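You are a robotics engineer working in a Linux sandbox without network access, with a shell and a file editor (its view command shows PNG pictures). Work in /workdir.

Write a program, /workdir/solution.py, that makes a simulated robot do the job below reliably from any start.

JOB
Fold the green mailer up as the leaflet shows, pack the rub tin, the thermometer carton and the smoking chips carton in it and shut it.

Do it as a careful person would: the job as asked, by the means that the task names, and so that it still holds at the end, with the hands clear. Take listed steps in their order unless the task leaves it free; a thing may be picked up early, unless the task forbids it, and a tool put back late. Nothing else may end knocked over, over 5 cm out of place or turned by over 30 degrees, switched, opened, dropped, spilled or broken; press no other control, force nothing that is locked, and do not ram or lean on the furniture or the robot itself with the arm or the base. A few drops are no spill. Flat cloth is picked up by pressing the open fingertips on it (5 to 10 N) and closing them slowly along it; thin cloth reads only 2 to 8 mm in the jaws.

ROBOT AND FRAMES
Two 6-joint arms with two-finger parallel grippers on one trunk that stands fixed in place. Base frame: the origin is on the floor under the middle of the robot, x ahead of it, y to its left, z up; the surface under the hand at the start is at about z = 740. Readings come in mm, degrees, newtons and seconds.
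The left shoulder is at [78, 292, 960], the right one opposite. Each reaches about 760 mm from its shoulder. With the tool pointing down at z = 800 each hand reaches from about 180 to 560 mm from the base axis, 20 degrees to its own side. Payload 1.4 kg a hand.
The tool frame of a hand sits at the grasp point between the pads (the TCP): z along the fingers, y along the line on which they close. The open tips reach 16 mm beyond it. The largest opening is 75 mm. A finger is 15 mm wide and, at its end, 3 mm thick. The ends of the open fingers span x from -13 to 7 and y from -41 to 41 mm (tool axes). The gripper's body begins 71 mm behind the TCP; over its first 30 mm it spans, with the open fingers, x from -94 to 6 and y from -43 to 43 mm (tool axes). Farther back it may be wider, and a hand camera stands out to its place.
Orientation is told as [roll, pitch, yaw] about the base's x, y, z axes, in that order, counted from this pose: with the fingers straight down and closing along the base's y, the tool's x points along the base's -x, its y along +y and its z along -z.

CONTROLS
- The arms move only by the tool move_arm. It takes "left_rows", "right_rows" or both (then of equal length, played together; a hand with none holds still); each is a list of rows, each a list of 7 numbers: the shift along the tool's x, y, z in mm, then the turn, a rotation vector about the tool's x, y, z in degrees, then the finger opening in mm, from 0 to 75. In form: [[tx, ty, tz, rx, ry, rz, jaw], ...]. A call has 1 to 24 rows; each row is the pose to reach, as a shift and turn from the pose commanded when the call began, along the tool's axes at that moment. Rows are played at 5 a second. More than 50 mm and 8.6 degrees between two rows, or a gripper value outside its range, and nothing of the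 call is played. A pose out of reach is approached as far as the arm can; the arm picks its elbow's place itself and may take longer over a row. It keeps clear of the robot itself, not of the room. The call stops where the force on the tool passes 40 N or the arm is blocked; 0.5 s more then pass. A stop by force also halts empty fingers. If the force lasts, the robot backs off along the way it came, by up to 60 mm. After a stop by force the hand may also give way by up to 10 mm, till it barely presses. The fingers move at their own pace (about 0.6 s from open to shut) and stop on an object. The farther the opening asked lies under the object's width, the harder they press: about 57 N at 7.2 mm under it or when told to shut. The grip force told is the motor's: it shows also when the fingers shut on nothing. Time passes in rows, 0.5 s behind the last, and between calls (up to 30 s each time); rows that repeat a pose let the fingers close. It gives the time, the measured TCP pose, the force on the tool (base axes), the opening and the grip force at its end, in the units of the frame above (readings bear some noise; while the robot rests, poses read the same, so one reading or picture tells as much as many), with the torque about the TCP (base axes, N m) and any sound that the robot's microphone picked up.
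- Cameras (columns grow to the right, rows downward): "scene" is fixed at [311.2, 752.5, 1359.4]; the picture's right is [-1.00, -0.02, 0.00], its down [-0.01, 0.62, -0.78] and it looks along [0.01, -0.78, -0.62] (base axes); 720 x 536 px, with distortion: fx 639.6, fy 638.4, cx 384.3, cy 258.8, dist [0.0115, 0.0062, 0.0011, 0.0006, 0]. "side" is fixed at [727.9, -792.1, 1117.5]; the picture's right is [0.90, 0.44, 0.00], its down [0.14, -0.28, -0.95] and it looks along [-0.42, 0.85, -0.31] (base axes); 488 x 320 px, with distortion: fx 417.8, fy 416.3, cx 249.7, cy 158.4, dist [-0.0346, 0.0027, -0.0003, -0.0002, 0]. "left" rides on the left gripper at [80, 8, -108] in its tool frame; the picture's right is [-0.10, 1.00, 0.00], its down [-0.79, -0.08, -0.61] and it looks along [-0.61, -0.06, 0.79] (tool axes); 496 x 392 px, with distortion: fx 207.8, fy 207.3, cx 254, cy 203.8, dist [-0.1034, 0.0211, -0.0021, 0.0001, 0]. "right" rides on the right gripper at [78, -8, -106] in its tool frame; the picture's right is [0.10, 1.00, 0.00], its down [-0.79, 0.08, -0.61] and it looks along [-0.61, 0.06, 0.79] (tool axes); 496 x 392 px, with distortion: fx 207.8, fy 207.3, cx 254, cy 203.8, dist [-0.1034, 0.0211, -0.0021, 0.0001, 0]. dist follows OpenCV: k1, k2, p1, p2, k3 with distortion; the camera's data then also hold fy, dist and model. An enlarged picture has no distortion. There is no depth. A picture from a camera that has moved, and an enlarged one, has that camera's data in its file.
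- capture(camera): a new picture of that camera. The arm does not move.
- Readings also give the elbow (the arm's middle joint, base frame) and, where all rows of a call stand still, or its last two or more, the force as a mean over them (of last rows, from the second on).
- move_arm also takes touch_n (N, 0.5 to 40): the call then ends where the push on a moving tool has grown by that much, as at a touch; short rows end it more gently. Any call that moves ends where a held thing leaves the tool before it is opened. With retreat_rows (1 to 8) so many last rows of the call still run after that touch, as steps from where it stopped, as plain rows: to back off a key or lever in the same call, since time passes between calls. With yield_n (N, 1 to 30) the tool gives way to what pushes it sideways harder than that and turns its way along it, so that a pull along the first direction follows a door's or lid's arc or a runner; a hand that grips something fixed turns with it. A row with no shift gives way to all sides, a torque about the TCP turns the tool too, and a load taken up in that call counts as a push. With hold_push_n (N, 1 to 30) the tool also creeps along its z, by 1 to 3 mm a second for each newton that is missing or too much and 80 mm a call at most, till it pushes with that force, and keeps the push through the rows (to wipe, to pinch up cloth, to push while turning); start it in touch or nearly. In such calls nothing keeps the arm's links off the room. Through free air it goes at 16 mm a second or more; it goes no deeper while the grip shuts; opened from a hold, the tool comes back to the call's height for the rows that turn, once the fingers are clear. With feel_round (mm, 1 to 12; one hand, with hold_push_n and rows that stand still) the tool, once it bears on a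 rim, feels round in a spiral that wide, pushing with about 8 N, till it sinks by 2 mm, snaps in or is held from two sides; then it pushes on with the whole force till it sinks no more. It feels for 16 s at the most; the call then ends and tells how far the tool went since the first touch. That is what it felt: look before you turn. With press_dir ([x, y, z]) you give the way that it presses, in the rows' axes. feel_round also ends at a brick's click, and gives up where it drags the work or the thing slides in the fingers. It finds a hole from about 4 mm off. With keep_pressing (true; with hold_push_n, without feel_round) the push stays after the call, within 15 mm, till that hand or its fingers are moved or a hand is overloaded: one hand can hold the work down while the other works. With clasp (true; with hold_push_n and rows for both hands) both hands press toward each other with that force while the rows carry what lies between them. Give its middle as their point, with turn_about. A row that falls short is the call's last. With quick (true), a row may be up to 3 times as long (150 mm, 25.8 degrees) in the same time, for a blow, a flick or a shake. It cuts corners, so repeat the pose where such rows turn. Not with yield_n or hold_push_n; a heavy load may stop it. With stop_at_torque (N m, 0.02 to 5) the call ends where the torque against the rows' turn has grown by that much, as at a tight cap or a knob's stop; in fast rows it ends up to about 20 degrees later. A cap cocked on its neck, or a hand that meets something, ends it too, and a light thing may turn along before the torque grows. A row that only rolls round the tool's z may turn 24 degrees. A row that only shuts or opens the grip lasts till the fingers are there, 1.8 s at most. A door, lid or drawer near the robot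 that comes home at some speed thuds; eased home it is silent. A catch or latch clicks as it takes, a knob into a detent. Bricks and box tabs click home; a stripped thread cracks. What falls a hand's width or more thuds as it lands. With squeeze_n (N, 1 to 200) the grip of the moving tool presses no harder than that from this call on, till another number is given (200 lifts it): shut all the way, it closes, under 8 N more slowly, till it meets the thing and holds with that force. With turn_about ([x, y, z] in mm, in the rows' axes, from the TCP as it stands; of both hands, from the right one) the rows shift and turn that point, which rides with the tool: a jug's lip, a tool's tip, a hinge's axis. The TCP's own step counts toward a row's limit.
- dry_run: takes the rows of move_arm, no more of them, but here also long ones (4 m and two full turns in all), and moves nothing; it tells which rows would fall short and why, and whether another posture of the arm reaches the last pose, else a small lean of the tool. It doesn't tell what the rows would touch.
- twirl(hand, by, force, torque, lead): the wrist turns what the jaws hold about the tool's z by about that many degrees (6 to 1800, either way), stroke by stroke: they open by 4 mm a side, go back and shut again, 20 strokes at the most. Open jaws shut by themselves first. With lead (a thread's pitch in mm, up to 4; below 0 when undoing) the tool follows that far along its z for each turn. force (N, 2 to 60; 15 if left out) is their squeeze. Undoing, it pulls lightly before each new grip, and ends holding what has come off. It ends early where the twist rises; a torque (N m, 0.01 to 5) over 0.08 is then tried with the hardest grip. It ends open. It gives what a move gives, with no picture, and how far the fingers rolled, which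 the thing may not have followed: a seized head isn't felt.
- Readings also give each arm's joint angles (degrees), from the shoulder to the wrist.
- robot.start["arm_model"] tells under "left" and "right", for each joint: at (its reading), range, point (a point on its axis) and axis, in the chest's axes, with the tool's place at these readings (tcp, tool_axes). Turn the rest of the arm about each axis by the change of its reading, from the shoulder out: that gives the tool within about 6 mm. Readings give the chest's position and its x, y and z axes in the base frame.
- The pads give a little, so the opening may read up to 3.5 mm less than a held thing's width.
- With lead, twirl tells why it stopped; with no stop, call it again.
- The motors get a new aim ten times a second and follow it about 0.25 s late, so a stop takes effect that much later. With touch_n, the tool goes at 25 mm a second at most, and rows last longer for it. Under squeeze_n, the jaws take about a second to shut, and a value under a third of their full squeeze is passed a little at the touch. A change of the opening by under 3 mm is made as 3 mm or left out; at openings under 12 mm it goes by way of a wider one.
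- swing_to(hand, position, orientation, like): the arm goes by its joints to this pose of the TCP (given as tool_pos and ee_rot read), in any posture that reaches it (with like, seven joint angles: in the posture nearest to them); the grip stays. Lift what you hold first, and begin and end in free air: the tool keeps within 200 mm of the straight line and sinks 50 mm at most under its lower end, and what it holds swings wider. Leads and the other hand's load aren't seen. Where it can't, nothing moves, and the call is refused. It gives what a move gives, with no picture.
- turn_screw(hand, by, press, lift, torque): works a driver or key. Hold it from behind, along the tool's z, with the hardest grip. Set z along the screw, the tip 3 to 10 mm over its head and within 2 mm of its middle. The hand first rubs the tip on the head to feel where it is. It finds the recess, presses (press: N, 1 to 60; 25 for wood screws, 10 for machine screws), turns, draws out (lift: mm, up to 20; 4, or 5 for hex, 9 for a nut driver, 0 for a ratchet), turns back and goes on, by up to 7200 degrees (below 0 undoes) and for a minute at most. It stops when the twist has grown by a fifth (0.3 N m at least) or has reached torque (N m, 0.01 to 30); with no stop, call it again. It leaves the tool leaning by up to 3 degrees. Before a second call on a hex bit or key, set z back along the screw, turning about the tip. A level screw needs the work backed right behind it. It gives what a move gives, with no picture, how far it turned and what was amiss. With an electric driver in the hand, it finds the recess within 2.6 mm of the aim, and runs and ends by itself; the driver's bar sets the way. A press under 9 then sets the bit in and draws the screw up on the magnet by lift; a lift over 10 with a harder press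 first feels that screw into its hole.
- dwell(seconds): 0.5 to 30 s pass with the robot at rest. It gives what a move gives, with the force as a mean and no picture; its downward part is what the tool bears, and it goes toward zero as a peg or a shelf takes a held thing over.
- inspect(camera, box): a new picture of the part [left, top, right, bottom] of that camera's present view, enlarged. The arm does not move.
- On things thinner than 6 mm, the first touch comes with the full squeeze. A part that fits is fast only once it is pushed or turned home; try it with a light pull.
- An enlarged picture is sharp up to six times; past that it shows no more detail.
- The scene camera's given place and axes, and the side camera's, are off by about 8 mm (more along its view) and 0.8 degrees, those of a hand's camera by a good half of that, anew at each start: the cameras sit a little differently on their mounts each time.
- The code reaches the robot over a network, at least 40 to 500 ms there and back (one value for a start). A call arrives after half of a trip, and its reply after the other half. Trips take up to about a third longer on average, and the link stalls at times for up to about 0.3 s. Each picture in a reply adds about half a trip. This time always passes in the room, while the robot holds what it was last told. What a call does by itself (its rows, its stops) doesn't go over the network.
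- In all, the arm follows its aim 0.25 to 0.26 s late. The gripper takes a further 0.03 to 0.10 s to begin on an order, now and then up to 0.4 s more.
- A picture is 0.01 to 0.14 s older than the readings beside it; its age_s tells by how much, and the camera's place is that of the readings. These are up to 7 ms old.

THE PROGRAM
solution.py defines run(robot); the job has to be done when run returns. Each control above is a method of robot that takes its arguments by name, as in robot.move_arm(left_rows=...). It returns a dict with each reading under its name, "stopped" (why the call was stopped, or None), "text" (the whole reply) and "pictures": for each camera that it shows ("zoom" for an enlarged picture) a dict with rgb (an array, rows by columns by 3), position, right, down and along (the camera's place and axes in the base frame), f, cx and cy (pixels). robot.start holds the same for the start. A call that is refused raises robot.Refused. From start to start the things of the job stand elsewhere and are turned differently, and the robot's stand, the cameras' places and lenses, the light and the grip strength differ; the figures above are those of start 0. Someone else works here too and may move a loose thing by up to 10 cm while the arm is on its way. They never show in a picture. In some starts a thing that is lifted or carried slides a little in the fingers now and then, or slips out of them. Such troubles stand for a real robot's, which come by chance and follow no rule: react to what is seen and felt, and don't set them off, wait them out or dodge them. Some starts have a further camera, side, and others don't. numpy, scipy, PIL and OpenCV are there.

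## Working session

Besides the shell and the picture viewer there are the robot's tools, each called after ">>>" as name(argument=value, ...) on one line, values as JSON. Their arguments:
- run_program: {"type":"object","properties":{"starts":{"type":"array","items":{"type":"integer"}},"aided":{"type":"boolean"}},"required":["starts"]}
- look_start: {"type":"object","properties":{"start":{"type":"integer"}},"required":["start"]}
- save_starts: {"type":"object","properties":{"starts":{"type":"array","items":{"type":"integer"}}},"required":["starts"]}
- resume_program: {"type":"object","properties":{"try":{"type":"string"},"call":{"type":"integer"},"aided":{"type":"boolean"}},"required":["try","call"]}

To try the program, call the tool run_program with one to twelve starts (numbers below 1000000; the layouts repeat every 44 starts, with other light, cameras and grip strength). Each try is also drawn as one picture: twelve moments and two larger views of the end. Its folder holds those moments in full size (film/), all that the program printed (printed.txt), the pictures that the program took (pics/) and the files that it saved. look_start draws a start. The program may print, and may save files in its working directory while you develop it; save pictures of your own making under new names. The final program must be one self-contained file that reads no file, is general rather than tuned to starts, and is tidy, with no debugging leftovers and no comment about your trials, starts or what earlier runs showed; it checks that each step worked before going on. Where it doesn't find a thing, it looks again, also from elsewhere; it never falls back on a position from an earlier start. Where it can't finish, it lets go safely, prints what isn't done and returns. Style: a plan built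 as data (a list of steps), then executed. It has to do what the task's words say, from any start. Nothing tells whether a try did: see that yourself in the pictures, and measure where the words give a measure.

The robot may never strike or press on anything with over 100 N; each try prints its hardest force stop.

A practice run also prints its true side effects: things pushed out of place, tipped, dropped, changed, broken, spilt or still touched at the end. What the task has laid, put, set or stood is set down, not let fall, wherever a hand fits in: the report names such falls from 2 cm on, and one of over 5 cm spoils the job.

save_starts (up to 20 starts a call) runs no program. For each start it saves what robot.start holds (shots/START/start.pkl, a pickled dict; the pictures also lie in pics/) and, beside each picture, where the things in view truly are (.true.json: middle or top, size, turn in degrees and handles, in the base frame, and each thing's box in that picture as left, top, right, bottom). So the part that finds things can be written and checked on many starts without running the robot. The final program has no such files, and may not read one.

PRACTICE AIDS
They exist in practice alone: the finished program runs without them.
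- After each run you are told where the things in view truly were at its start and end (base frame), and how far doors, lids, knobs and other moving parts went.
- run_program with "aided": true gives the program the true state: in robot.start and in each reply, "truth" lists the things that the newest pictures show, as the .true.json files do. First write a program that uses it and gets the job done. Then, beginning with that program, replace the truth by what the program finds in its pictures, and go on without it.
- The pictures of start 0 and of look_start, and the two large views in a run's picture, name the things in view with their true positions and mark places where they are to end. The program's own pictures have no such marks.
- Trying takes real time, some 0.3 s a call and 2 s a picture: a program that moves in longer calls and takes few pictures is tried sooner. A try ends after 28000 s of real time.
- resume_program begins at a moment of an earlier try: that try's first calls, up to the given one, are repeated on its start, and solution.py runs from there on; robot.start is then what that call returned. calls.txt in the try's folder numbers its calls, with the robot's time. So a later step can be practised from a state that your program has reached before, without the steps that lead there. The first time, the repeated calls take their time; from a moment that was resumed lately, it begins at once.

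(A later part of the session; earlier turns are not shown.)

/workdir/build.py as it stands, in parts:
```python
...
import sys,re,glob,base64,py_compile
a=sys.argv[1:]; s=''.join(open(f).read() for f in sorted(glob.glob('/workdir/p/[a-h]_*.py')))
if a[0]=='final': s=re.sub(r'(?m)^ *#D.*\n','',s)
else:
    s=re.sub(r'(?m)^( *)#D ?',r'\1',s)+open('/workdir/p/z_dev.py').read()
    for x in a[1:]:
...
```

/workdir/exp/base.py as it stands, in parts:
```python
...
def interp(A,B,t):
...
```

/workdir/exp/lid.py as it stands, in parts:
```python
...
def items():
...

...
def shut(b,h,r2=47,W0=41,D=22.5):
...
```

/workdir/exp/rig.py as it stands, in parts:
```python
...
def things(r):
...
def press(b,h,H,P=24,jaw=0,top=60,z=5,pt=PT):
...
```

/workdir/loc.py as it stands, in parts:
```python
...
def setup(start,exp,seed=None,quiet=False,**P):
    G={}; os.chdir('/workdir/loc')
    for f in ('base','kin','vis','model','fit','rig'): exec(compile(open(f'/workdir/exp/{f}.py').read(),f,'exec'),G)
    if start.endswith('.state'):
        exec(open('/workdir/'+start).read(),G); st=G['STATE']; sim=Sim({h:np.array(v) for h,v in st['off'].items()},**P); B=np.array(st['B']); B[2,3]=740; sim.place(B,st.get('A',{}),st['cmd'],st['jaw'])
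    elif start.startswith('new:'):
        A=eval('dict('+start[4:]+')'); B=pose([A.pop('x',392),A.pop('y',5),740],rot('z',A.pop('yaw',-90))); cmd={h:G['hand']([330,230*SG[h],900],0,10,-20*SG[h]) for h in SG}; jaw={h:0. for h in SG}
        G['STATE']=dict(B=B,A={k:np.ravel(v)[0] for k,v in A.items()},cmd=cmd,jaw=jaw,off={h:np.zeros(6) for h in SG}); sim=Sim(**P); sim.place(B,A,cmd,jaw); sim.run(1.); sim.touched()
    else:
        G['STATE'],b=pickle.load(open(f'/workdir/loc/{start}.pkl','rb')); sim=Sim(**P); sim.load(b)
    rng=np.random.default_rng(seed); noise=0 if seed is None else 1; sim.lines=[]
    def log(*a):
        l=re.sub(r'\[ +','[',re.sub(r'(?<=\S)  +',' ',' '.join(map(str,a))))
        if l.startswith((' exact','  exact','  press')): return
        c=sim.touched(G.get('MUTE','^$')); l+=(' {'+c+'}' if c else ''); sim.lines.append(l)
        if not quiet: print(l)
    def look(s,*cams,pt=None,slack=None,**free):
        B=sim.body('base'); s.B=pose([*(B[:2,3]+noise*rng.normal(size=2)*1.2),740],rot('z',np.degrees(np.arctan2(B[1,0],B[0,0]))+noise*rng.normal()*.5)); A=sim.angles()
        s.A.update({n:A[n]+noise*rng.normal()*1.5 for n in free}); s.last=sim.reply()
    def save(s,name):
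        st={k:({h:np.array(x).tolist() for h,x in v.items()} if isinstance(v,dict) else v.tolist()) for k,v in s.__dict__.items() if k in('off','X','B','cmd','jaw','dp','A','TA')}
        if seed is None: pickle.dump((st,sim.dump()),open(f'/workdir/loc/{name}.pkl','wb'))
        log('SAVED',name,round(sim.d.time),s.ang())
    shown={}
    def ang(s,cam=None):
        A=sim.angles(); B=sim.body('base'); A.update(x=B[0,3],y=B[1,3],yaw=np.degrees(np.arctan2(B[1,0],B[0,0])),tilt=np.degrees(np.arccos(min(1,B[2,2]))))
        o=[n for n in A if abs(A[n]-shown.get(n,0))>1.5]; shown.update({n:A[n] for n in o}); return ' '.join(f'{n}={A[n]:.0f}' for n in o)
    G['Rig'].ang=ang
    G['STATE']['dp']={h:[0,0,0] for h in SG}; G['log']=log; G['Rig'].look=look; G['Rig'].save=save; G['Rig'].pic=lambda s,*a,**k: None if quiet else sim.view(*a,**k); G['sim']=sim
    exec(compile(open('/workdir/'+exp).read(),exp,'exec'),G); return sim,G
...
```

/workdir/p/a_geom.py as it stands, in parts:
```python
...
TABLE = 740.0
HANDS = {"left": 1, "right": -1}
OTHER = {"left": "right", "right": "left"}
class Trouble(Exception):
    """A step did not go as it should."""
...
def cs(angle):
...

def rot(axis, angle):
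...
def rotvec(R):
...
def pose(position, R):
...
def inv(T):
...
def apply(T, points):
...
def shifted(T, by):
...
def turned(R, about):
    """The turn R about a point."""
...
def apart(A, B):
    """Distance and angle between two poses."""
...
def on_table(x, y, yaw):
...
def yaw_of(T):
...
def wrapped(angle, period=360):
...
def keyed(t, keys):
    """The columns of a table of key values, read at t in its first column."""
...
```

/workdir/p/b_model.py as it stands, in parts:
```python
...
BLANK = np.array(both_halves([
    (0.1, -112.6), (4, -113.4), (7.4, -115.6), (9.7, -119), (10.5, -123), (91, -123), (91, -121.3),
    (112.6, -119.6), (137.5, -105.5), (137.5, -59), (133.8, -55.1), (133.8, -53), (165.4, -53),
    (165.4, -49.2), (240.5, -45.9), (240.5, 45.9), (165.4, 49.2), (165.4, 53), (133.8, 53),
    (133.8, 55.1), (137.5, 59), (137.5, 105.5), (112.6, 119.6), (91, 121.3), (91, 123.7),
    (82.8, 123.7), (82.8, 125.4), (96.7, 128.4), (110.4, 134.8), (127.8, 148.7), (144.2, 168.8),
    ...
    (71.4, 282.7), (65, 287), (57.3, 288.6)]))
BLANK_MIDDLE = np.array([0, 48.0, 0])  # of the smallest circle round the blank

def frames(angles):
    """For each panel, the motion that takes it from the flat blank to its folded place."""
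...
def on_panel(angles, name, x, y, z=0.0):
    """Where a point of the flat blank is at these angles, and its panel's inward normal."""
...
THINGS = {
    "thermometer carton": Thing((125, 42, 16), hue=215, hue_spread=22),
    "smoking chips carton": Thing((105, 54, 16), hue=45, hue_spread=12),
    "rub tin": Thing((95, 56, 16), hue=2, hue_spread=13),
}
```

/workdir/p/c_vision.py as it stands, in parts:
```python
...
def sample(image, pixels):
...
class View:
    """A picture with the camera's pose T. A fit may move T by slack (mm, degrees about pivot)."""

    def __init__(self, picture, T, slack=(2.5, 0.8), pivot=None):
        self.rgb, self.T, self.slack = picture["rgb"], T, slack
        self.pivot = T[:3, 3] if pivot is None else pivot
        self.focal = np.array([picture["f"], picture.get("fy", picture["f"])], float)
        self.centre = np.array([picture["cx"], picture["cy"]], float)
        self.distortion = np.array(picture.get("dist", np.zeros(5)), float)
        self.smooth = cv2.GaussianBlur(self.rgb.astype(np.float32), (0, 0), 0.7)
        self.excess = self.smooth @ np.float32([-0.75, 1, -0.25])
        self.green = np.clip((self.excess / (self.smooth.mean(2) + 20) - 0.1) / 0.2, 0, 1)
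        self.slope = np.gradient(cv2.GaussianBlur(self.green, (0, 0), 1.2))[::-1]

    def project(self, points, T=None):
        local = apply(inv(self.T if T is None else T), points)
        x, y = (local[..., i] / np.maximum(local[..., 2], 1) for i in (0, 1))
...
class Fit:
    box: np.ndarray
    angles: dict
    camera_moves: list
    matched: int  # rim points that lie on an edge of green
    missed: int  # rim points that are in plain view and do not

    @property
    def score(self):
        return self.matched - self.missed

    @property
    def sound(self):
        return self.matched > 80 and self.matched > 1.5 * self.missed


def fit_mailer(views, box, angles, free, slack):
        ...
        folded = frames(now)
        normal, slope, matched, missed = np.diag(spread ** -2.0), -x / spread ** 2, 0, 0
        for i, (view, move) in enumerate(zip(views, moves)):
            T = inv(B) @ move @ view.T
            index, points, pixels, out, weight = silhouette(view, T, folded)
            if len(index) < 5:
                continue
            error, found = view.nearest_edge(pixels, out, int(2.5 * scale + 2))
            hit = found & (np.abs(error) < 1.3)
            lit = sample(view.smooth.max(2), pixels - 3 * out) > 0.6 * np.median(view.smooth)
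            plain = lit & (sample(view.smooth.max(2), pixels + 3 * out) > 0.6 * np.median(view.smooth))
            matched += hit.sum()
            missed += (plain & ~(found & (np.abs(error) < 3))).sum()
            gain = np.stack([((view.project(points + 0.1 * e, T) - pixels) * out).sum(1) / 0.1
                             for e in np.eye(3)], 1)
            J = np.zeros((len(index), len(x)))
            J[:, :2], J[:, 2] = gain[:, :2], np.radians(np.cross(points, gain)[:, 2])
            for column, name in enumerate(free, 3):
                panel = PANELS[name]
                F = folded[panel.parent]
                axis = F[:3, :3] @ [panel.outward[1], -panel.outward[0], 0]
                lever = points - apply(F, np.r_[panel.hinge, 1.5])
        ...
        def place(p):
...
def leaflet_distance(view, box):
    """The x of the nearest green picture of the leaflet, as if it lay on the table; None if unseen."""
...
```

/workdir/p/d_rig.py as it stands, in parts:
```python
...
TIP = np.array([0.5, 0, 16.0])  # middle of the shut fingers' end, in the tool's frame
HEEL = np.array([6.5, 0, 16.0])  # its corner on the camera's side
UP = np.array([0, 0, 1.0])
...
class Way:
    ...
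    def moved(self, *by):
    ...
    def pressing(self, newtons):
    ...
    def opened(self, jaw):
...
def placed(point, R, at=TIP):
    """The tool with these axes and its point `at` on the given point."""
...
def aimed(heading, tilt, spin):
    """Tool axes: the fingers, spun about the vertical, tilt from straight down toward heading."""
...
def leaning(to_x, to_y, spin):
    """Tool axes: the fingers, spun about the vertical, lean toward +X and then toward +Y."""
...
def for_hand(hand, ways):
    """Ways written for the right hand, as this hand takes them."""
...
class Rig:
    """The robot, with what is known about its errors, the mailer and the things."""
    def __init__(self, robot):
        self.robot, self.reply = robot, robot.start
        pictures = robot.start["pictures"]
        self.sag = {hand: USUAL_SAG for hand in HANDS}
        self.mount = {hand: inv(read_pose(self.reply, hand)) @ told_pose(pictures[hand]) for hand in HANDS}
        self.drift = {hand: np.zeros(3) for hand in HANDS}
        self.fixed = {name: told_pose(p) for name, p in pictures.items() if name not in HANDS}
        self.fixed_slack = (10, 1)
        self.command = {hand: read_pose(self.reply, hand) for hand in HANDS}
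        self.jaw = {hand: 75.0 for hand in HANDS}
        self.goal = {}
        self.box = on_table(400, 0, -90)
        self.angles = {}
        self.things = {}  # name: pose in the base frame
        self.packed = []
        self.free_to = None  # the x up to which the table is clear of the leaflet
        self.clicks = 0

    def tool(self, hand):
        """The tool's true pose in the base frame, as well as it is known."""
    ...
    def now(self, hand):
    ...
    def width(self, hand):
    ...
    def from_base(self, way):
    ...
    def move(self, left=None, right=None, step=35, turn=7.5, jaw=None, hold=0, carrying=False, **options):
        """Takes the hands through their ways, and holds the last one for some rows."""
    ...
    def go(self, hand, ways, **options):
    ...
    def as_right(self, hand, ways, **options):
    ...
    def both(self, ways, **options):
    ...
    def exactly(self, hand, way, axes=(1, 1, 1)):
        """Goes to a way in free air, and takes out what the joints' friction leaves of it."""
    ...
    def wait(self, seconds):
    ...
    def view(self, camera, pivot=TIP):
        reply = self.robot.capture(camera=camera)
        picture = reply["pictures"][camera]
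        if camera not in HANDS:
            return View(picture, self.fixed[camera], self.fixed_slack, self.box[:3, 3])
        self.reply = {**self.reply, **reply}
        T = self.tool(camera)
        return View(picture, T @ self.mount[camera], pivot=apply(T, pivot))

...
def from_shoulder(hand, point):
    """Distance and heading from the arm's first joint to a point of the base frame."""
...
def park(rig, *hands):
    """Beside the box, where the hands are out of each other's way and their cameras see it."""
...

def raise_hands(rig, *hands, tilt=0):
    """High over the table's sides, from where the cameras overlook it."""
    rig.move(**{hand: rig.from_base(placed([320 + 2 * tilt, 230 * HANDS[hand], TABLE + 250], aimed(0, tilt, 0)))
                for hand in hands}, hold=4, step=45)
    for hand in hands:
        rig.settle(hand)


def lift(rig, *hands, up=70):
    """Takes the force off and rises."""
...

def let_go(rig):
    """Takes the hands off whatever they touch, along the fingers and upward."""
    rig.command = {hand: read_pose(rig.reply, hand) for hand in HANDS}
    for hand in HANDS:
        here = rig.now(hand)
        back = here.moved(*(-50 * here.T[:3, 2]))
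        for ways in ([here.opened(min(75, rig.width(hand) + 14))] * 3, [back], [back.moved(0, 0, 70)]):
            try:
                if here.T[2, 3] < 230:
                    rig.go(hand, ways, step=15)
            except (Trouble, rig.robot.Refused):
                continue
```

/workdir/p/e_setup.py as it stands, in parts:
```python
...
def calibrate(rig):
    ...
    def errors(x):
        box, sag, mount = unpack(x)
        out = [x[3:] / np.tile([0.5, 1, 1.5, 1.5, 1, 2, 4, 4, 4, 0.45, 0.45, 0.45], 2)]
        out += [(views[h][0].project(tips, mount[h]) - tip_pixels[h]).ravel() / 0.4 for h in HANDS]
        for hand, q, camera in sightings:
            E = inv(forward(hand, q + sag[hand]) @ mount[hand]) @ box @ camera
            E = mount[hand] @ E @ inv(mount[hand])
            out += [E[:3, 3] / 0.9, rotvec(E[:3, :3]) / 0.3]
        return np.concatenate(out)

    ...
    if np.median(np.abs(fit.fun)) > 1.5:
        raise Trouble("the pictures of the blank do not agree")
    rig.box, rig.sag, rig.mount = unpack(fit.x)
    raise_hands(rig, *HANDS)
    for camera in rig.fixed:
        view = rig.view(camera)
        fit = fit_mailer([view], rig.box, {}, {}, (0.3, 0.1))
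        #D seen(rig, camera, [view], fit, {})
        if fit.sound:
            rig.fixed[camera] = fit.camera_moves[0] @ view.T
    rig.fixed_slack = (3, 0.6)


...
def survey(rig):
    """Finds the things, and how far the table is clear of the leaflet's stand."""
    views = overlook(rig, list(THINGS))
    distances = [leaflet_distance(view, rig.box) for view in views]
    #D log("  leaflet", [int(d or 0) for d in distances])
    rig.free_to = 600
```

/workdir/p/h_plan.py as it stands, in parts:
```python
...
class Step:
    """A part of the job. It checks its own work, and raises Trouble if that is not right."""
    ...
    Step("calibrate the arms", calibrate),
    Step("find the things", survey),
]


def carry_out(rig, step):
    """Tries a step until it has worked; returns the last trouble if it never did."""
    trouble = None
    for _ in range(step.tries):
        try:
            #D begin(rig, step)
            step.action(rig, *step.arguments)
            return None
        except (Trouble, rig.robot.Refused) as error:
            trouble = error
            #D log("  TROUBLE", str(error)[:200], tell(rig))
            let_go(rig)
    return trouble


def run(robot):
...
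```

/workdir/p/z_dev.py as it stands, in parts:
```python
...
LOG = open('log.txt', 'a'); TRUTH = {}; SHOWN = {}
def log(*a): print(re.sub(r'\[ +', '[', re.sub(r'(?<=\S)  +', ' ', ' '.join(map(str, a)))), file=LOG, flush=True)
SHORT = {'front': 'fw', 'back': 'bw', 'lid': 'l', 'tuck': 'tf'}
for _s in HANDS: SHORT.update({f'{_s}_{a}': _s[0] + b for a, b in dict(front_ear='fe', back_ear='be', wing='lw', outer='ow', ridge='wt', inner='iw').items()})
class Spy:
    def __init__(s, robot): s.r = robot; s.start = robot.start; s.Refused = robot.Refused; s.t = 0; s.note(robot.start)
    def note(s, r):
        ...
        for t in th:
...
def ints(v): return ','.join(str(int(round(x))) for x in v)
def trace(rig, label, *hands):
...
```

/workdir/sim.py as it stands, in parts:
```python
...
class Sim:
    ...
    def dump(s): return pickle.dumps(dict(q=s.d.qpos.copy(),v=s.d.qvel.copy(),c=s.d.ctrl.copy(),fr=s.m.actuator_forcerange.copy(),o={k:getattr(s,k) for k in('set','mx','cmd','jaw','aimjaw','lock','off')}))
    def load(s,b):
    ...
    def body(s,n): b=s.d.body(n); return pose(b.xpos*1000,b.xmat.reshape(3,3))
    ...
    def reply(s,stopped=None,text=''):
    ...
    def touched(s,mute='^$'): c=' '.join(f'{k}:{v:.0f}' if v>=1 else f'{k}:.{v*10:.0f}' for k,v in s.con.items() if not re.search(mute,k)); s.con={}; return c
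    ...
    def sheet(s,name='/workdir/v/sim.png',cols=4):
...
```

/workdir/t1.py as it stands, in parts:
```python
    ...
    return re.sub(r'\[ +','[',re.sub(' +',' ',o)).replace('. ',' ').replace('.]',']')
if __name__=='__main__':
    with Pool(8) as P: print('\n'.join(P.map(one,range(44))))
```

View /workdir/v/g.png

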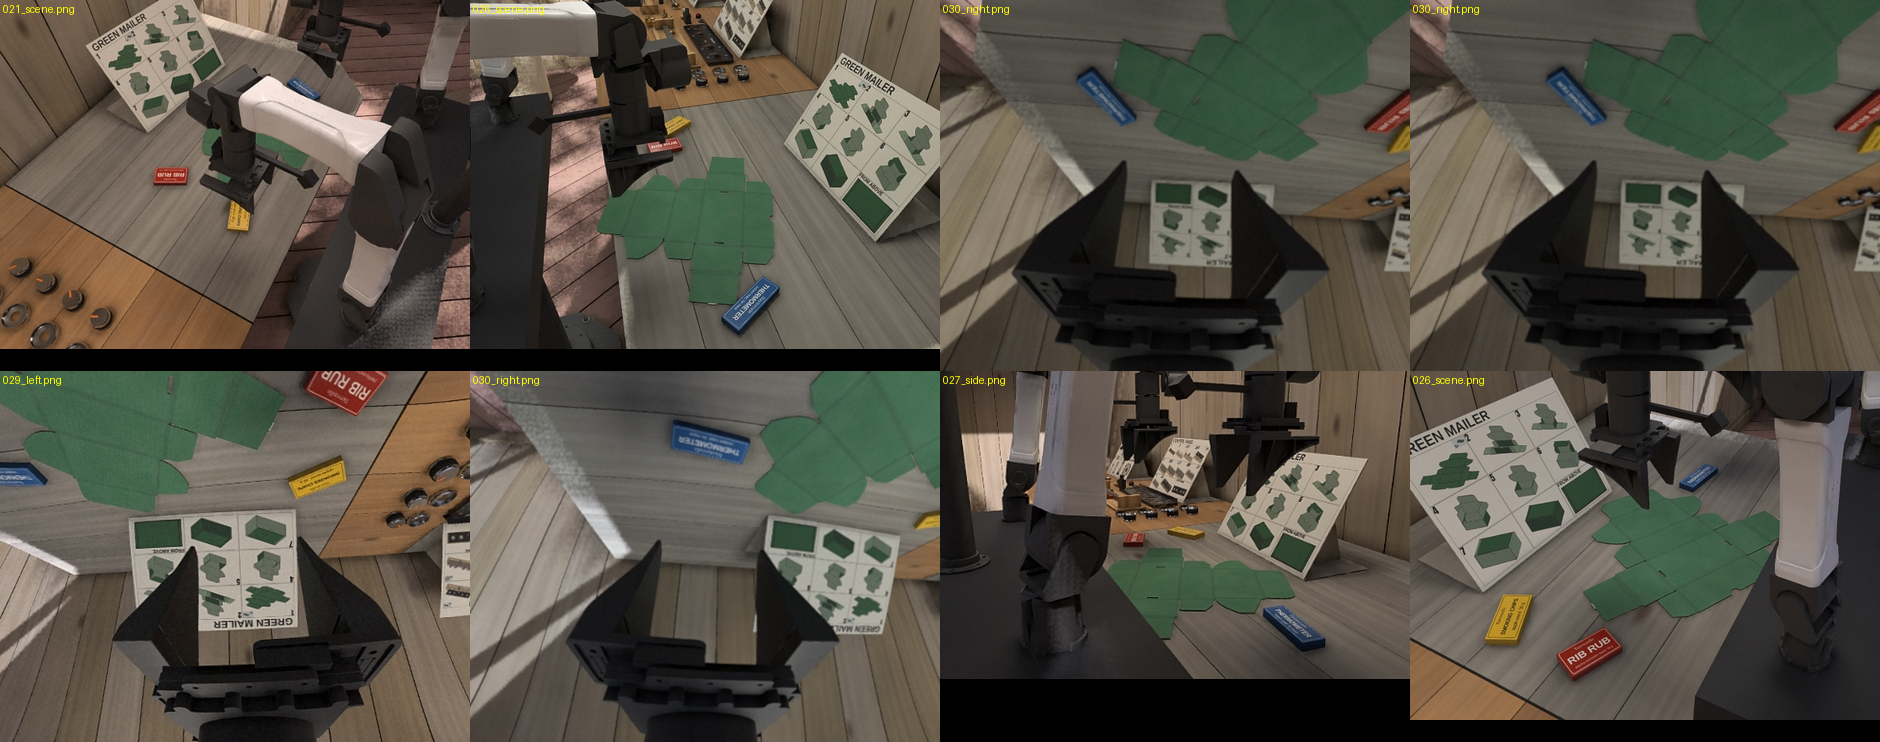

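```bash
cd /workdir/p && python3 - <<'E'
s=open('c_vision.py').read()
s=s.replace('''    def __init__(self, picture, T, slack=(2.5, 0.8), pivot=None):
        self.rgb, self.T, self.slack = picture["rgb"], T, slack
        self.pivot = T[:3, 3] if pivot is None else pivot
''','''    def __init__(self, picture, T, slack, pivot, from_hand):
        self.rgb, self.T, self.slack, self.pivot, self.from_hand = picture["rgb"], T, slack, pivot, from_hand
''')
s=s.replace('''            hit = found & (np.abs(error) < 1.3)
            lit = sample(view.smooth.max(2), pixels - 3 * out) > 0.6 * np.median(view.smooth)
            plain = lit & (sample(view.smooth.max(2), pixels + 3 * out) > 0.6 * np.median(view.smooth))
            matched += hit.sum()
            missed += (plain & ~(found & (np.abs(error) < 3))).sum()
''','''            matched += (found & (np.abs(error) < 1.3)).sum()
            if view.from_hand:
                hidden = sample(view.dark, pixels - 3 * out) + sample(view.dark, pixels + 3 * out) > 0
                missed += (~hidden & ~(found & (np.abs(error) < 3))).sum()
''')
s=s.replace('''(0, 0), 1.2))[::-1]
''','''(0, 0), 1.2))[::-1]
        light = self.smooth.max(2)
        self.dark = np.float32((light < 0.5 * np.percentile(light, 75)) & (self.green < 0.5))
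''')
s=s.replace("missed: int  # rim points that are in plain view and do not","missed: int  # rim points that do not, though a hand's camera has them in plain view")
open('c_vision.py','w').write(s)
s=open('d_rig.py').read()
s=s.replace("        self.fixed_slack = (10, 1)\n","        self.fixed_slack = {name: (12, 1) for name in self.fixed}\n")
s=s.replace("self.fixed_slack, self.box[:3, 3])","self.fixed_slack[camera], self.box[:3, 3], False)").replace("View(picture, T @ self.mount[camera], pivot=apply(T, pivot))","View(picture, T @ self.mount[camera], (2.5, 0.8), apply(T, pivot), True)")
s=s.replace('''def let_go(rig):''','''def press(rig, newtons, **ways):
    """Comes down on the ways from above, and presses on them."""
    rig.move(**{hand: [way.moved(0, 0, 55), way.moved(0, 0, 4)] for hand, way in ways.items()}, hold=1)
    rig.move(**{hand: way.pressing(4) for hand, way in ways.items()}, step=4)
    rig.move(**{hand: way.pressing(newtons) for hand, way in ways.items()}, step=10, hold=1)


def let_go(rig):''')
open('d_rig.py','w').write(s)
s=open('e_setup.py').read()
s=s.replace('''        if fit.sound:
            rig.fixed[camera] = fit.camera_moves[0] @ view.T
    rig.fixed_slack = (3, 0.6)
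''','''        if fit.matched > 300:
            rig.fixed[camera], rig.fixed_slack[camera] = fit.camera_moves[0] @ view.T, (4, 0.7)
''')
s=s.replace("out = [x[3:] / np.tile([0.5, 1, 1.5, 1.5, 1, 2, 4, 4, 4, 0.45, 0.45, 0.45], 2)]","out = [x[:3] / [6, 6, 0.8], x[3:] / np.tile([0.7, 1, 1.5, 2, 1.5, 2, 4, 4, 8, 0.45, 0.45, 0.45], 2)]")
s=s.replace('''    views = overlook(rig, list(THINGS))
    distances = [leaflet_distance(view, rig.box) for view in views]
    #D log("  leaflet", [int(d or 0) for d in distances])
    rig.free_to = 600
''','''    distances = [leaflet_distance(view, rig.box) for view in overlook(rig, list(THINGS))]
    distances = [distance - 35 for distance in distances if distance is not None]
    rig.free_to = max(np.median(distances) if len(distances) > 2 else 0, apply(rig.box, BLANK_RIM)[:, 0].max() + 10)
    #D log("  leaflet", ints(distances), rig.free_to)
''')
open('e_setup.py','w').write(s)
s=open('b_model.py').read()
s=s.replace('''BLANK_MIDDLE =''','''BLANK_RIM = np.c_[BLANK, np.zeros(len(BLANK))]
BLANK_MIDDLE =''')
open('b_model.py','w').write(s)
E
cat > f_fold.py <<'E'
# ---------------------------------------------------------------- bringing the mailer to its place

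WORK_X = 430.0  # where both arms reach all round the box


def place_for(rig, depth):
    """The working place, or as near to it as leaves this depth between the box's middle and the leaflet."""
    return on_table(min(WORK_X, rig.free_to - depth), 0, -90)


def is_at(rig, goal, distance, angle):
    return all(np.less(apart(rig.box, goal), (distance, angle)))


def sliding_path(rig, goal):
    """Places of the blank from here to the goal, turning about its middle and keeping off the leaflet."""
    start, end = apply(rig.box, BLANK_MIDDLE), apply(goal, BLANK_MIDDLE)
    turn = wrapped(yaw_of(goal) - yaw_of(rig.box))
    limit = max(rig.free_to - 15, *(apply(B, BLANK_RIM)[:, 0].max() for B in (rig.box, goal)))
    count = int(max(np.linalg.norm(end - start) / 14, abs(turn) / 4)) + 1
    path = []
    for t in np.linspace(0, 1, count + 1):
        B = pose(start + t * (end - start), rot("z", yaw_of(rig.box) + t * turn)) @ pose(-BLANK_MIDDLE, np.eye(3))
        path.append(shifted(B, [min(0, limit - apply(B, BLANK_RIM)[:, 0].max()), 0, 0]))
    return path


def sliding_tilt(hand, point):
    return np.clip((from_shoulder(hand, point)[0] - 400) / 5, 0, 35)


def choose_stroke(rig, path):
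    """The two points of the blank that the hands can take farthest along the path, and how far that is."""
    if max(rig.angles.get("front", 0), rig.angles.get("back", 0)) > 5:
        spots = np.array([(s * x, 0, 5.0) for s in (-1, 1) for x in (185, 215)])
    else:
        outline = BLANK.astype(np.float32)
        spots = np.array([(x, y, 5.0) for x in np.arange(-210.0, 211, 35) for y in np.arange(-90.0, 270, 30)
                          if cv2.pointPolygonTest(outline, (x, y), True) > 18])
    places = np.array([apply(B, spots) for B in path])
    fine = {hand: np.array([[p[0] > 285 + 1.3 * sliding_tilt(hand, p) and from_shoulder(hand, p)[0] < 585
                             and s * p[1] > -110 for p in points] for points in places])
            for hand, s in HANDS.items()}
    gap = places[:, :, None, 1] - places[:, None, :, 1]
    steps = np.cumprod(fine["left"][:, :, None] & fine["right"][:, None] & (gap > 150), 0).sum(0)
    off_middle = np.linalg.norm((spots[:, None] + spots) / 2 - BLANK_MIDDLE, axis=2)
    merit = 100 * steps + np.minimum(gap[0], 260) / 4 - off_middle / 4
    left, right = np.unravel_index(merit.argmax(), merit.shape)
    return {"left": places[:steps[left, right], left], "right": places[:steps[left, right], right]}


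def slide(rig, depth):
    """Slides and turns the blank under a fingertip of each hand to its place for the next fold."""
    goal = place_for(rig, depth)
    for _ in range(12):
        rig.look(*HANDS, "scene", slack=(15, 5), **{name: 3 for name in ("front", "back") if name in rig.angles})
        if is_at(rig, goal, 13, 3.5):
            return
        path = sliding_path(rig, goal)
        tracks = choose_stroke(rig, path)
        if len(tracks["left"]) < 2:
            raise Trouble("the hands do not reach the blank")
        ways = {}
        for hand, track in tracks.items():
            heading = np.diff(track, axis=0)
            friction = 3.3 * heading / np.linalg.norm(heading, axis=1, keepdims=True)
            ways[hand] = [rig.from_base(replace(
                placed(point, aimed(from_shoulder(hand, point)[1], sliding_tilt(hand, point), 0)), force=pull - 7 * UP))
                for point, pull in zip(track, [np.zeros(3), *friction])]
        rig.move(**{hand: way[0].pressing(0).moved(0, 0, 110) for hand, way in ways.items()}, jaw=0, squeeze_n=20)
        press(rig, 7, **{hand: way[0].pressing(0) for hand, way in ways.items()})
        rig.move(**ways, step=20, hold=2)
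        #D trace(rig, f"slid {len(tracks['left'])}/{len(path)}", *HANDS)
        rig.move(**{hand: rig.now(hand).pressing(3) for hand in HANDS}, step=10)
        lift(rig, *HANDS, up=110)
        rig.move(**rig.goal, jaw=75, hold=3)
        rig.box = path[len(tracks["left"]) - 1]
    raise Trouble("the blank does not slide to its place")


# ---------------------------------------------------------------- the front and the back wall

def hold_flat(rig):
    """The left hand holds the blank's left side down with both fingertips."""
    press(rig, 26, left=placed([-215, 0, 5], leaning(33, 0, 0), HEEL).opened(66))


def let_flat_go(rig):
    lift(rig, "left")
    park(rig, "left")


def follow_hold(rig, hand_before, box_before):
    """The blank goes where the soft arm that holds it gives way to."""
    hand = rig.tool("left")
    R = rot("z", 1.15 * rotvec(hand[:3, :3] @ hand_before[:3, :3].T)[2])
    x, y, _ = apply(hand, HEEL) + R @ (box_before[:3, 3] - apply(hand_before, HEEL))
    rig.box = pose([x, y, TABLE], R @ box_before[:3, :3])


def pinch_up(rig, wall, up_to):
    """Gives a flat wall its first bend.

    One fingertip presses on the card beside the crease, the other bears on the edge of the wall's ear,
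    and the hand rolls over the first. Tells whether the ear stayed between the fingers.
    """
    s = 1 if wall == "back" else -1
    outer, inner = np.array([0.5, -37.5 * s, 16]), np.array([0.5, 39 * s, 16])

    def over(height):
        return placed([108, 122.5 * s, height], aimed(90 * s, -3, 180), outer)

    def rolled(tilt, newtons=30):
        return placed([108, 46.2 * s, 5.5], aimed(90 * s, tilt, 180), inner).pressing(newtons)

    rig.go("right", [over(70), over(14)], jaw=75, hold=3)
    rig.look("right", pivot=outer, slack=(10, 3), **{wall: 2})
    rig.exactly("right", over(8), axes=(1, 1, 0))
    rig.go("right", [replace(rolled(-3, newtons), at=TIP) for newtons in (0, 4, 12)], step=4, hold=1)
    level = np.degrees(np.arcsin(s * rig.now("right").T[1, 2]))
    rig.go("right", rolled(level), step=10, hold=2)
    tilt = 0
    for tilts, jaw, squeeze in (((0, 0, 0), 50, 4), ((1, 2, 3, 4, 5), 50, 4), ((5, 5, 7, 9), 46, 8),
                                (range(12, 25, 3), 42, 9), (range(27, up_to + 1, 3), 38, 11)):
        rig.go("right", [rolled(level + t) for t in tilts], jaw=jaw, squeeze_n=squeeze, hold=1)
        tilt = tilts[-1]
        #D if tilt > 20 or rig.width("right") < 62: trace(rig, f"pinch {tilt}", "right")
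        if rig.width("right") < 62:
            break
    held = rig.width("right") >= 62
    rig.go("right", rolled(level + tilt, 6), jaw=75, hold=1)
    rig.go("right", rolled(level + tilt, 0).moved(5, -12 * s, 25), step=15)
    rig.angles[wall] = max(rig.angles.get(wall, 0), 0.5 * (tilt - 18))
    return held


def behind_lid(angle, radius=195, x=52):
    """The shut fingers, reaching in from the right, behind the back wall and lid at this angle."""
    heading, tilt, spin = keyed(angle, [(13, 155, 60, 75), (70, 162, 60, 90), (90, 165, 60, 110),
                                        (130, 171, 45, 150), (170, 178, 30, 178)])
    c, s = cs(angle)
    R = aimed(heading, tilt, spin)
    gap = 6 + 22 * max(0, -R[:, 2] @ [0, -s, c]) / abs(R[0, 2])
    return placed([x, 51.5 + radius * c + gap * s, max(7, 1.5 + radius * s - gap * c)], R)


def lid_elevation(rig):
    """The angle about the back crease at which the lid's flap is, sag included."""
    _, y, z = on_panel(rig.angles, "tuck", 0, 246.5)[0]
    return np.degrees(np.arctan2(z, y - 51.5))


def look_behind_lid(rig):
    elevation = lid_elevation(rig)
    rig.go("right", [placed([190, 110, 80 + elevation], aimed(160, 60, 75)),
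                     behind_lid(max(10, elevation - 5), x=150)], jaw=0, squeeze_n=20, hold=3)
    back = rig.angles["back"]
    rig.look("right", "scene", guesses=({}, {"back": back - 8}, {"back": back + 8}), back=6, lid=3, tuck=2)


def swing_lid(rig, top):
    """Swings the back wall up by a finger behind the lid's flap."""
    before = rig.tool("left"), rig.box
    start = max(2.5, lid_elevation(rig) - 10)
    rig.go("right", [behind_lid(start + 3.5, x=105), behind_lid(start, x=100), behind_lid(start, x=60)], step=12)
    angles = np.arange(top, start + 4, -7)[::-1]
    for part in np.array_split(angles, len(angles) // 7 + 1):
        rig.go("right", [behind_lid(a, x=np.interp(a, [10, 40], [60, 48])) for a in part], step=20, hold=1)
        follow_hold(rig, *before)
    #D trace(rig, "swung", "right")


def start_back_wall(rig):
    """Bends the back wall half way up, which takes the lid off the table."""
    park(rig, *HANDS)
    rig.look(*HANDS, guesses=({}, {"back": 15}, {"back": 50}), back=6, lid=2)
    hold_flat(rig)
    for _ in range(4):
        if lid_elevation(rig) < 5:
            pinch_up(rig, "back", 51)
            rig.go("right", placed([170, 40, 70], aimed(120, 48, 130)), step=15)
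        look_behind_lid(rig)
        if lid_elevation(rig) >= 5:
            break
        park(rig, "right")
    else:
        raise Trouble("the back wall does not come off the table")
    swing_lid(rig, 120)
    rig.go("right", [behind_lid(a, x=48) for a in range(110, 45, -10)] + [behind_lid(48, x=175)], step=25)
    park(rig, "right")
    rig.angles["back"] = 55
    rig.look("right", "scene", guesses=({}, {"back": 40}, {"back": 20}), back=10, lid=4, tuck=2)
    if rig.angles["back"] < 35:
        raise Trouble("the back wall fell back")
    let_flat_go(rig)


def start_front_wall(rig):
    """Bends the front wall so far that a finger can take its edge."""
    park(rig, *HANDS)
    rig.look(*HANDS, front=5, back=4, lid=2)
    hold_flat(rig)
    for _ in range(4):
        if rig.angles["front"] > 5.5:
            let_flat_go(rig)
            return
        pinch_up(rig, "front", 39)
        park(rig, "right")
        rig.look("right", front=5, back=2)
    raise Trouble("the front wall does not come off the table")


def bear_down(rig, s, newtons, seconds):
    """Overbends the back (s = 1) or front wall (s = -1) under the finger, since the crease springs back."""
    start = rig.now("right")
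    origin = apply(start.T, HEEL)
    radius = np.hypot(s * origin[1] - 51.5, origin[2] - 1.5)
    for force in np.linspace(6, newtons, round(newtons / 3) - 1):
        _, y, z = apply(rig.now("right").T, HEEL)
        along, across = cs(min(158, np.degrees(np.arctan2(z - 1.5, s * y - 51.5)) + 4))
        push = np.array([0, -0.7 * s * across, along])
        point = [origin[0], s * (51.5 + radius * along), 1.5 + radius * across]
        rig.go("right", replace(placed(point, start.T[:3, :3], HEEL), force=force * push / np.linalg.norm(push)),
               step=8, hold=1)
    if seconds > 0.5:
        rig.wait(seconds)
    #D trace(rig, f"bear {newtons} {seconds}", "right")
    rig.go("right", rig.now("right"), step=10)


def set_wall(rig, wall, overbend, newtons):
    """Overbends a wall, harder and longer each time, until it stands upright by itself."""
    park(rig, *HANDS)
    rig.look(*HANDS, "scene", guesses=({}, {wall: 50}, {wall: 80}), front=5, back=5, lid=3)
    if rig.angles[wall] > 84:
        return
    hold_flat(rig)
    ears = {f"{side}_{wall}_ear": 10 for side in HANDS}
    for more, seconds in ((0, 3), (2, 12), (5, 25), (8, 30)):
        overbend(rig, newtons + more, seconds)
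        park(rig, "right")
        rig.angles.update({wall: 85}, **{ear: -15 for ear in ears})
        rig.look("right", "scene", guesses=({}, {wall: 70}, {wall: 50}), lid=4, **{"front": 3, "back": 3, wall: 8}, **ears)
        if rig.angles[wall] > 84:
            break
    let_flat_go(rig)
    if rig.angles[wall] < 80:
        raise Trouble(f"the {wall} wall does not stay up")


def overbend_back(rig, newtons, seconds):
    look_behind_lid(rig)
    swing_lid(rig, 130)
    rig.go("right", [behind_lid(128, 160, 48), behind_lid(130, 125, 45), behind_lid(135, 80, 40)], step=15, hold=1)
    bear_down(rig, 1, newtons, seconds)
    rig.go("right", [behind_lid(a, 90, 45) for a in (140, 125, 110)]
           + [behind_lid(100, 150), behind_lid(90), behind_lid(75), behind_lid(75, x=175)], step=25)


def before_front(angle, push=0.0, beyond=0.0):
    """The fingers on the front wall's edge, and from 65 degrees on against its face."""
    c, s = cs(angle)
    outward, normal = np.array([0, -c, s]), np.array([0, s, c])
    over = np.clip((angle - 65) / 15, 0, 1)
    way = placed(np.array([-10, -51.5, 1.5]) + (71.5 - 8 * over + beyond) * outward - 1.5 * normal,
                 leaning(-28, np.interp(angle, [10, 90], [22, 15]), 180), np.array([3, -3.8, 11 + 6 * over]))
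    return replace(way, force=push * normal - np.interp(angle, [15, 60], [2.5, 0]) * outward)


def overbend_front(rig, newtons, seconds):
    def clear_of_edge():
        front = rig.angles["front"]
        start = max(7, front) if front < 35 else front - 20
        return start, before_front(start, beyond=8).pressing(0)

    way = clear_of_edge()[1]
    rig.go("right", [way.moved(40, -10, 90), way.moved(0, -5, 20)], jaw=0, squeeze_n=20, hold=3)
    rig.look("right", front=2, back=3)
    start, way = clear_of_edge()
    rig.exactly("right", way)
    rig.go("right", before_front(start), step=5, hold=1)
    rig.go("right", [before_front(a, min(1 + 0.14 * (a - start), np.interp(a, [50, 90], [4.5, 3])))
                     for a in (*np.arange(start + 4, 50, 4), *np.arange(130, max(50, start), -8)[::-1])], step=10, hold=1)
    bear_down(rig, -1, newtons, seconds)
    rig.go("right", [before_front(a).pressing(0) for a in np.linspace(135, 70, 6)], step=15)
    rig.go("right", placed([60, -85, 120], leaning(-28, 15, 180), HEEL))


# ---------------------------------------------------------------- the ears and the side walls

def grip(rig, hand, way, approach, squeeze):
    """Comes in with the fingers apart and shuts them on the card. Ways are the right hand's."""
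    rig.as_right(hand, [way.moved(*approach), way], jaw=40, hold=1)
    rig.as_right(hand, way, jaw=0, squeeze_n=squeeze, hold=3)


def on_front_wall(angle):
    point = on_panel({"front": angle}, "front", 50, -98, 1.5)[0]
    return placed(point, leaning(-30, 90 - angle, 180))


def clamp_front(rig, hand, newtons):
    """Grips the front wall upright, brings the box to the working place by it, and holds it down."""
    grip(rig, hand, on_front_wall(rig.angles["front"]), (0, 0, 60), 25)
    upright = on_front_wall(88)
    rig.as_right(hand, upright, step=6)
    rig.angles["front"] = 88
    if not is_at(rig, place_for(rig, 0), 8, 2.5):
        rig.box = place_for(rig, 0)
        rig.as_right(hand, upright, step=10, turn=3, hold=2)
    rig.as_right(hand, upright.pressing(newtons), step=6, hold=1)


def clamp_back_ear(rig, hand):
    """Grips the folded back ear so that the back wall is upright, and holds the box down."""
    def on_ear(back):
        point = on_panel({"back": back, "right_back_ear": 90}, "right_back_ear", 114, 77.5)[0]
        way = placed(point, leaning(0, back - 45, 90))
        return replace(way, at=apply(inv(way.T), [90, 45, 0]))

    grip(rig, hand, on_ear(rig.angles["back"]), (0, -37, 75), 30)
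    rig.as_right(hand, [on_ear(88), on_ear(88).pressing(12)], step=6, hold=1)
    rig.angles["back"] = 88


def unclamp(rig, hand):
    here = rig.now(hand)
    rig.go(hand, [rig.goal[hand].pressing(0)], step=8)
    rig.go(hand, rig.goal[hand], jaw=30, hold=2)
    rig.go(hand, rig.goal[hand].moved(*(-45 * here.T[:3, 2] + 35 * UP)))
    park(rig, hand)


def centre_box(rig):
    """Brings the box back to the working place if it has wandered off."""
    if not is_at(rig, place_for(rig, 0), 18, 5):
        clamp_front(rig, "right", 0)
        unclamp(rig, "right")
        rig.look(*HANDS, front=3, back=3, lid=3)


def against_ear(wall, wall_angle, angle, push=0.0, gap=0.0, radius=38):
    """The shut fingers low on the outer face of a right ear."""
    if wall == "back":
        y = 51.5 + np.interp(angle, [0, 60, 140], [22, 23, 22])
        R = aimed(*keyed(angle, [(0, 178, 58, 100), (70, 165, 57, 80), (170, 130, 56, 48)]))
        downward = push * np.interp(angle, [30, 90], [0, 0.5])
    else:
        y, downward = -69.5, 0
        R = aimed(*keyed(angle, [(0, 120, 32, 18), (70, 150, 26, 18), (170, 200, 20, 18)]))
    ear = f"right_{wall}_ear"
    point, normal = on_panel({wall: wall_angle, ear: angle}, ear, 90 + radius, y)
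    facing = np.tanh(3 * normal @ R)
    way = placed(point - gap * normal, R, np.array([0.5 + 6 * facing[0], 3.3 * facing[1], 17.5]))
    return replace(way, force=push * normal - downward * UP)


def push_ear(rig, hand, wall):
    """Pushes an ear round nearly flat onto its wall; it springs back to a right angle."""
    ear, wall_angle = f"{hand}_{wall}_ear", rig.angles[wall]
    start = rig.angles[ear] - (0 if rig.angles[ear] < 10 else 10)

    def at(angle, **options):
        return against_ear(wall, np.interp(angle, [0, 60], [wall_angle, max(wall_angle, 88)]), angle, **options)

    if wall == "back":
        before = [placed([200, 20, 90], aimed(165, 45, 85)), at(min(start, 0), gap=18, radius=80).moved(0, 0, 10)]
        after = placed([160, 5, 40], aimed(165, 55, 80))
    else:
        before = [placed([170, -50, 100], aimed(150, 25, 30)), at(min(start, 0), gap=18).moved(0, 0, 55)]
        after = at(62, gap=3).moved(0, 0, 70)
    rig.as_right(hand, before + [at(min(start, 0), gap=18)], jaw=0, squeeze_n=20, hold=1)
    rig.as_right(hand, [at(a, push=np.interp(a, [100, 150], [2.3, 3]) * (a >= start))
                        for a in np.arange(168, min(start, 0) - 5, -10)[::-1]], step=10, hold=2)
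    #D trace(rig, "ear", hand)
    rig.as_right(hand, [at(a) for a in np.linspace(168, 70, 7)], step=15)
    rig.as_right(hand, after)
    rig.angles[ear] = 86


def fold_ears(rig, hand):
    """Folds in both ears of one side while the other hand holds the front wall."""
    holder = OTHER[hand]
    park(rig, *HANDS)
    rig.look(*HANDS, front=4, back=4, lid=3)
    clamp_front(rig, holder, 18)
    ears = {wall: f"{hand}_{wall}_ear" for wall in ("back", "front")}
    for _ in range(4):
        guesses = [{}] + [{ear: angle} for ear in ears.values() for angle in (-15, 35)]
        rig.look(hand, guesses=guesses, back=5, lid=3, **{ear: 10 for ear in ears.values()})
        open_ears = [wall for wall, ear in ears.items() if rig.angles[ear] < 68]
        if not open_ears:
            unclamp(rig, holder)
            return
        for wall in open_ears:
            push_ear(rig, hand, wall)
        park(rig, hand)
    raise Trouble(f"the {hand} ears do not stay in")


# stage: outer wall's angle, inner wall's bend, place of the finger on it, the hand's two leans, opening
ROLL = [(0, 5, 4, 49, 60, 0, 0), (1, 16, 12, 49, 58, 0, 0), (2, 35, 15, 49, 52, 5, 0),
        (3, 60, 15, 48, 42, 12, 0), (4, 86, 17, 48, 32, 20, 40), (5, 90, 52, 48, 24, 26, 72),
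        (6, 90, 92, 49, 16, 28, 0), (7, 90, 120, 51, 7, 28, 0), (8, 90, 145, 53, 0, 28, 0),
        (9, 90, 165, 55, -5, 28, 0), (10, 90, 180, 57, -7, 28, 0)]


def rolling(stage):
    """The leading finger carries the inner wall up and over; the trailing one then backs the outer wall."""
    outer, bend, radius, tilt, lean, jaw = keyed(stage, ROLL)

    def direction(angle):
        return np.array([cs(angle)[0], 0, cs(angle)[1]])

    along, normal = direction(outer + bend), direction(outer + bend + 90)
    point = np.array([93.2, 0, 1.5]) + 71.1 * direction(outer) + 7 * direction(outer + bend / 3) + radius * along
    point -= normal * (1.5 + (69.3 - radius) * np.tan(np.radians(max(0, 90 - tilt - outer - bend))))
    if stage > 5:
        span = 94.7 + np.interp(stage, [5, 6, 7], [30, 4, -2]) - point[0]
        c, s = cs(tilt)
        jaw = min(72, span / c if tilt > 0 else span * c - (72 - point[2]) * s)
    R = rot("y", tilt) @ leaning(0, lean, 90)
    at = np.array([np.interp(stage, [1, 4], [0.5, 5]), jaw / 2 + 1.7 + 1.7 * np.tanh(3 * normal @ R[:, 1]), 17.5])
    if stage <= 6:
        force = np.interp(stage, [3, 5], [1.6, 2.5]) * normal + np.interp(stage, [2, 3, 5, 6], [-1.5, 0, 0, 1]) * along
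    else:
        force = np.array([np.interp(stage, [6, 8], [-1, 0]), 0, -3.5])
    return replace(placed(point, R, at), force=force, jaw=jaw)


def get_under_side(rig, hand, held_y):
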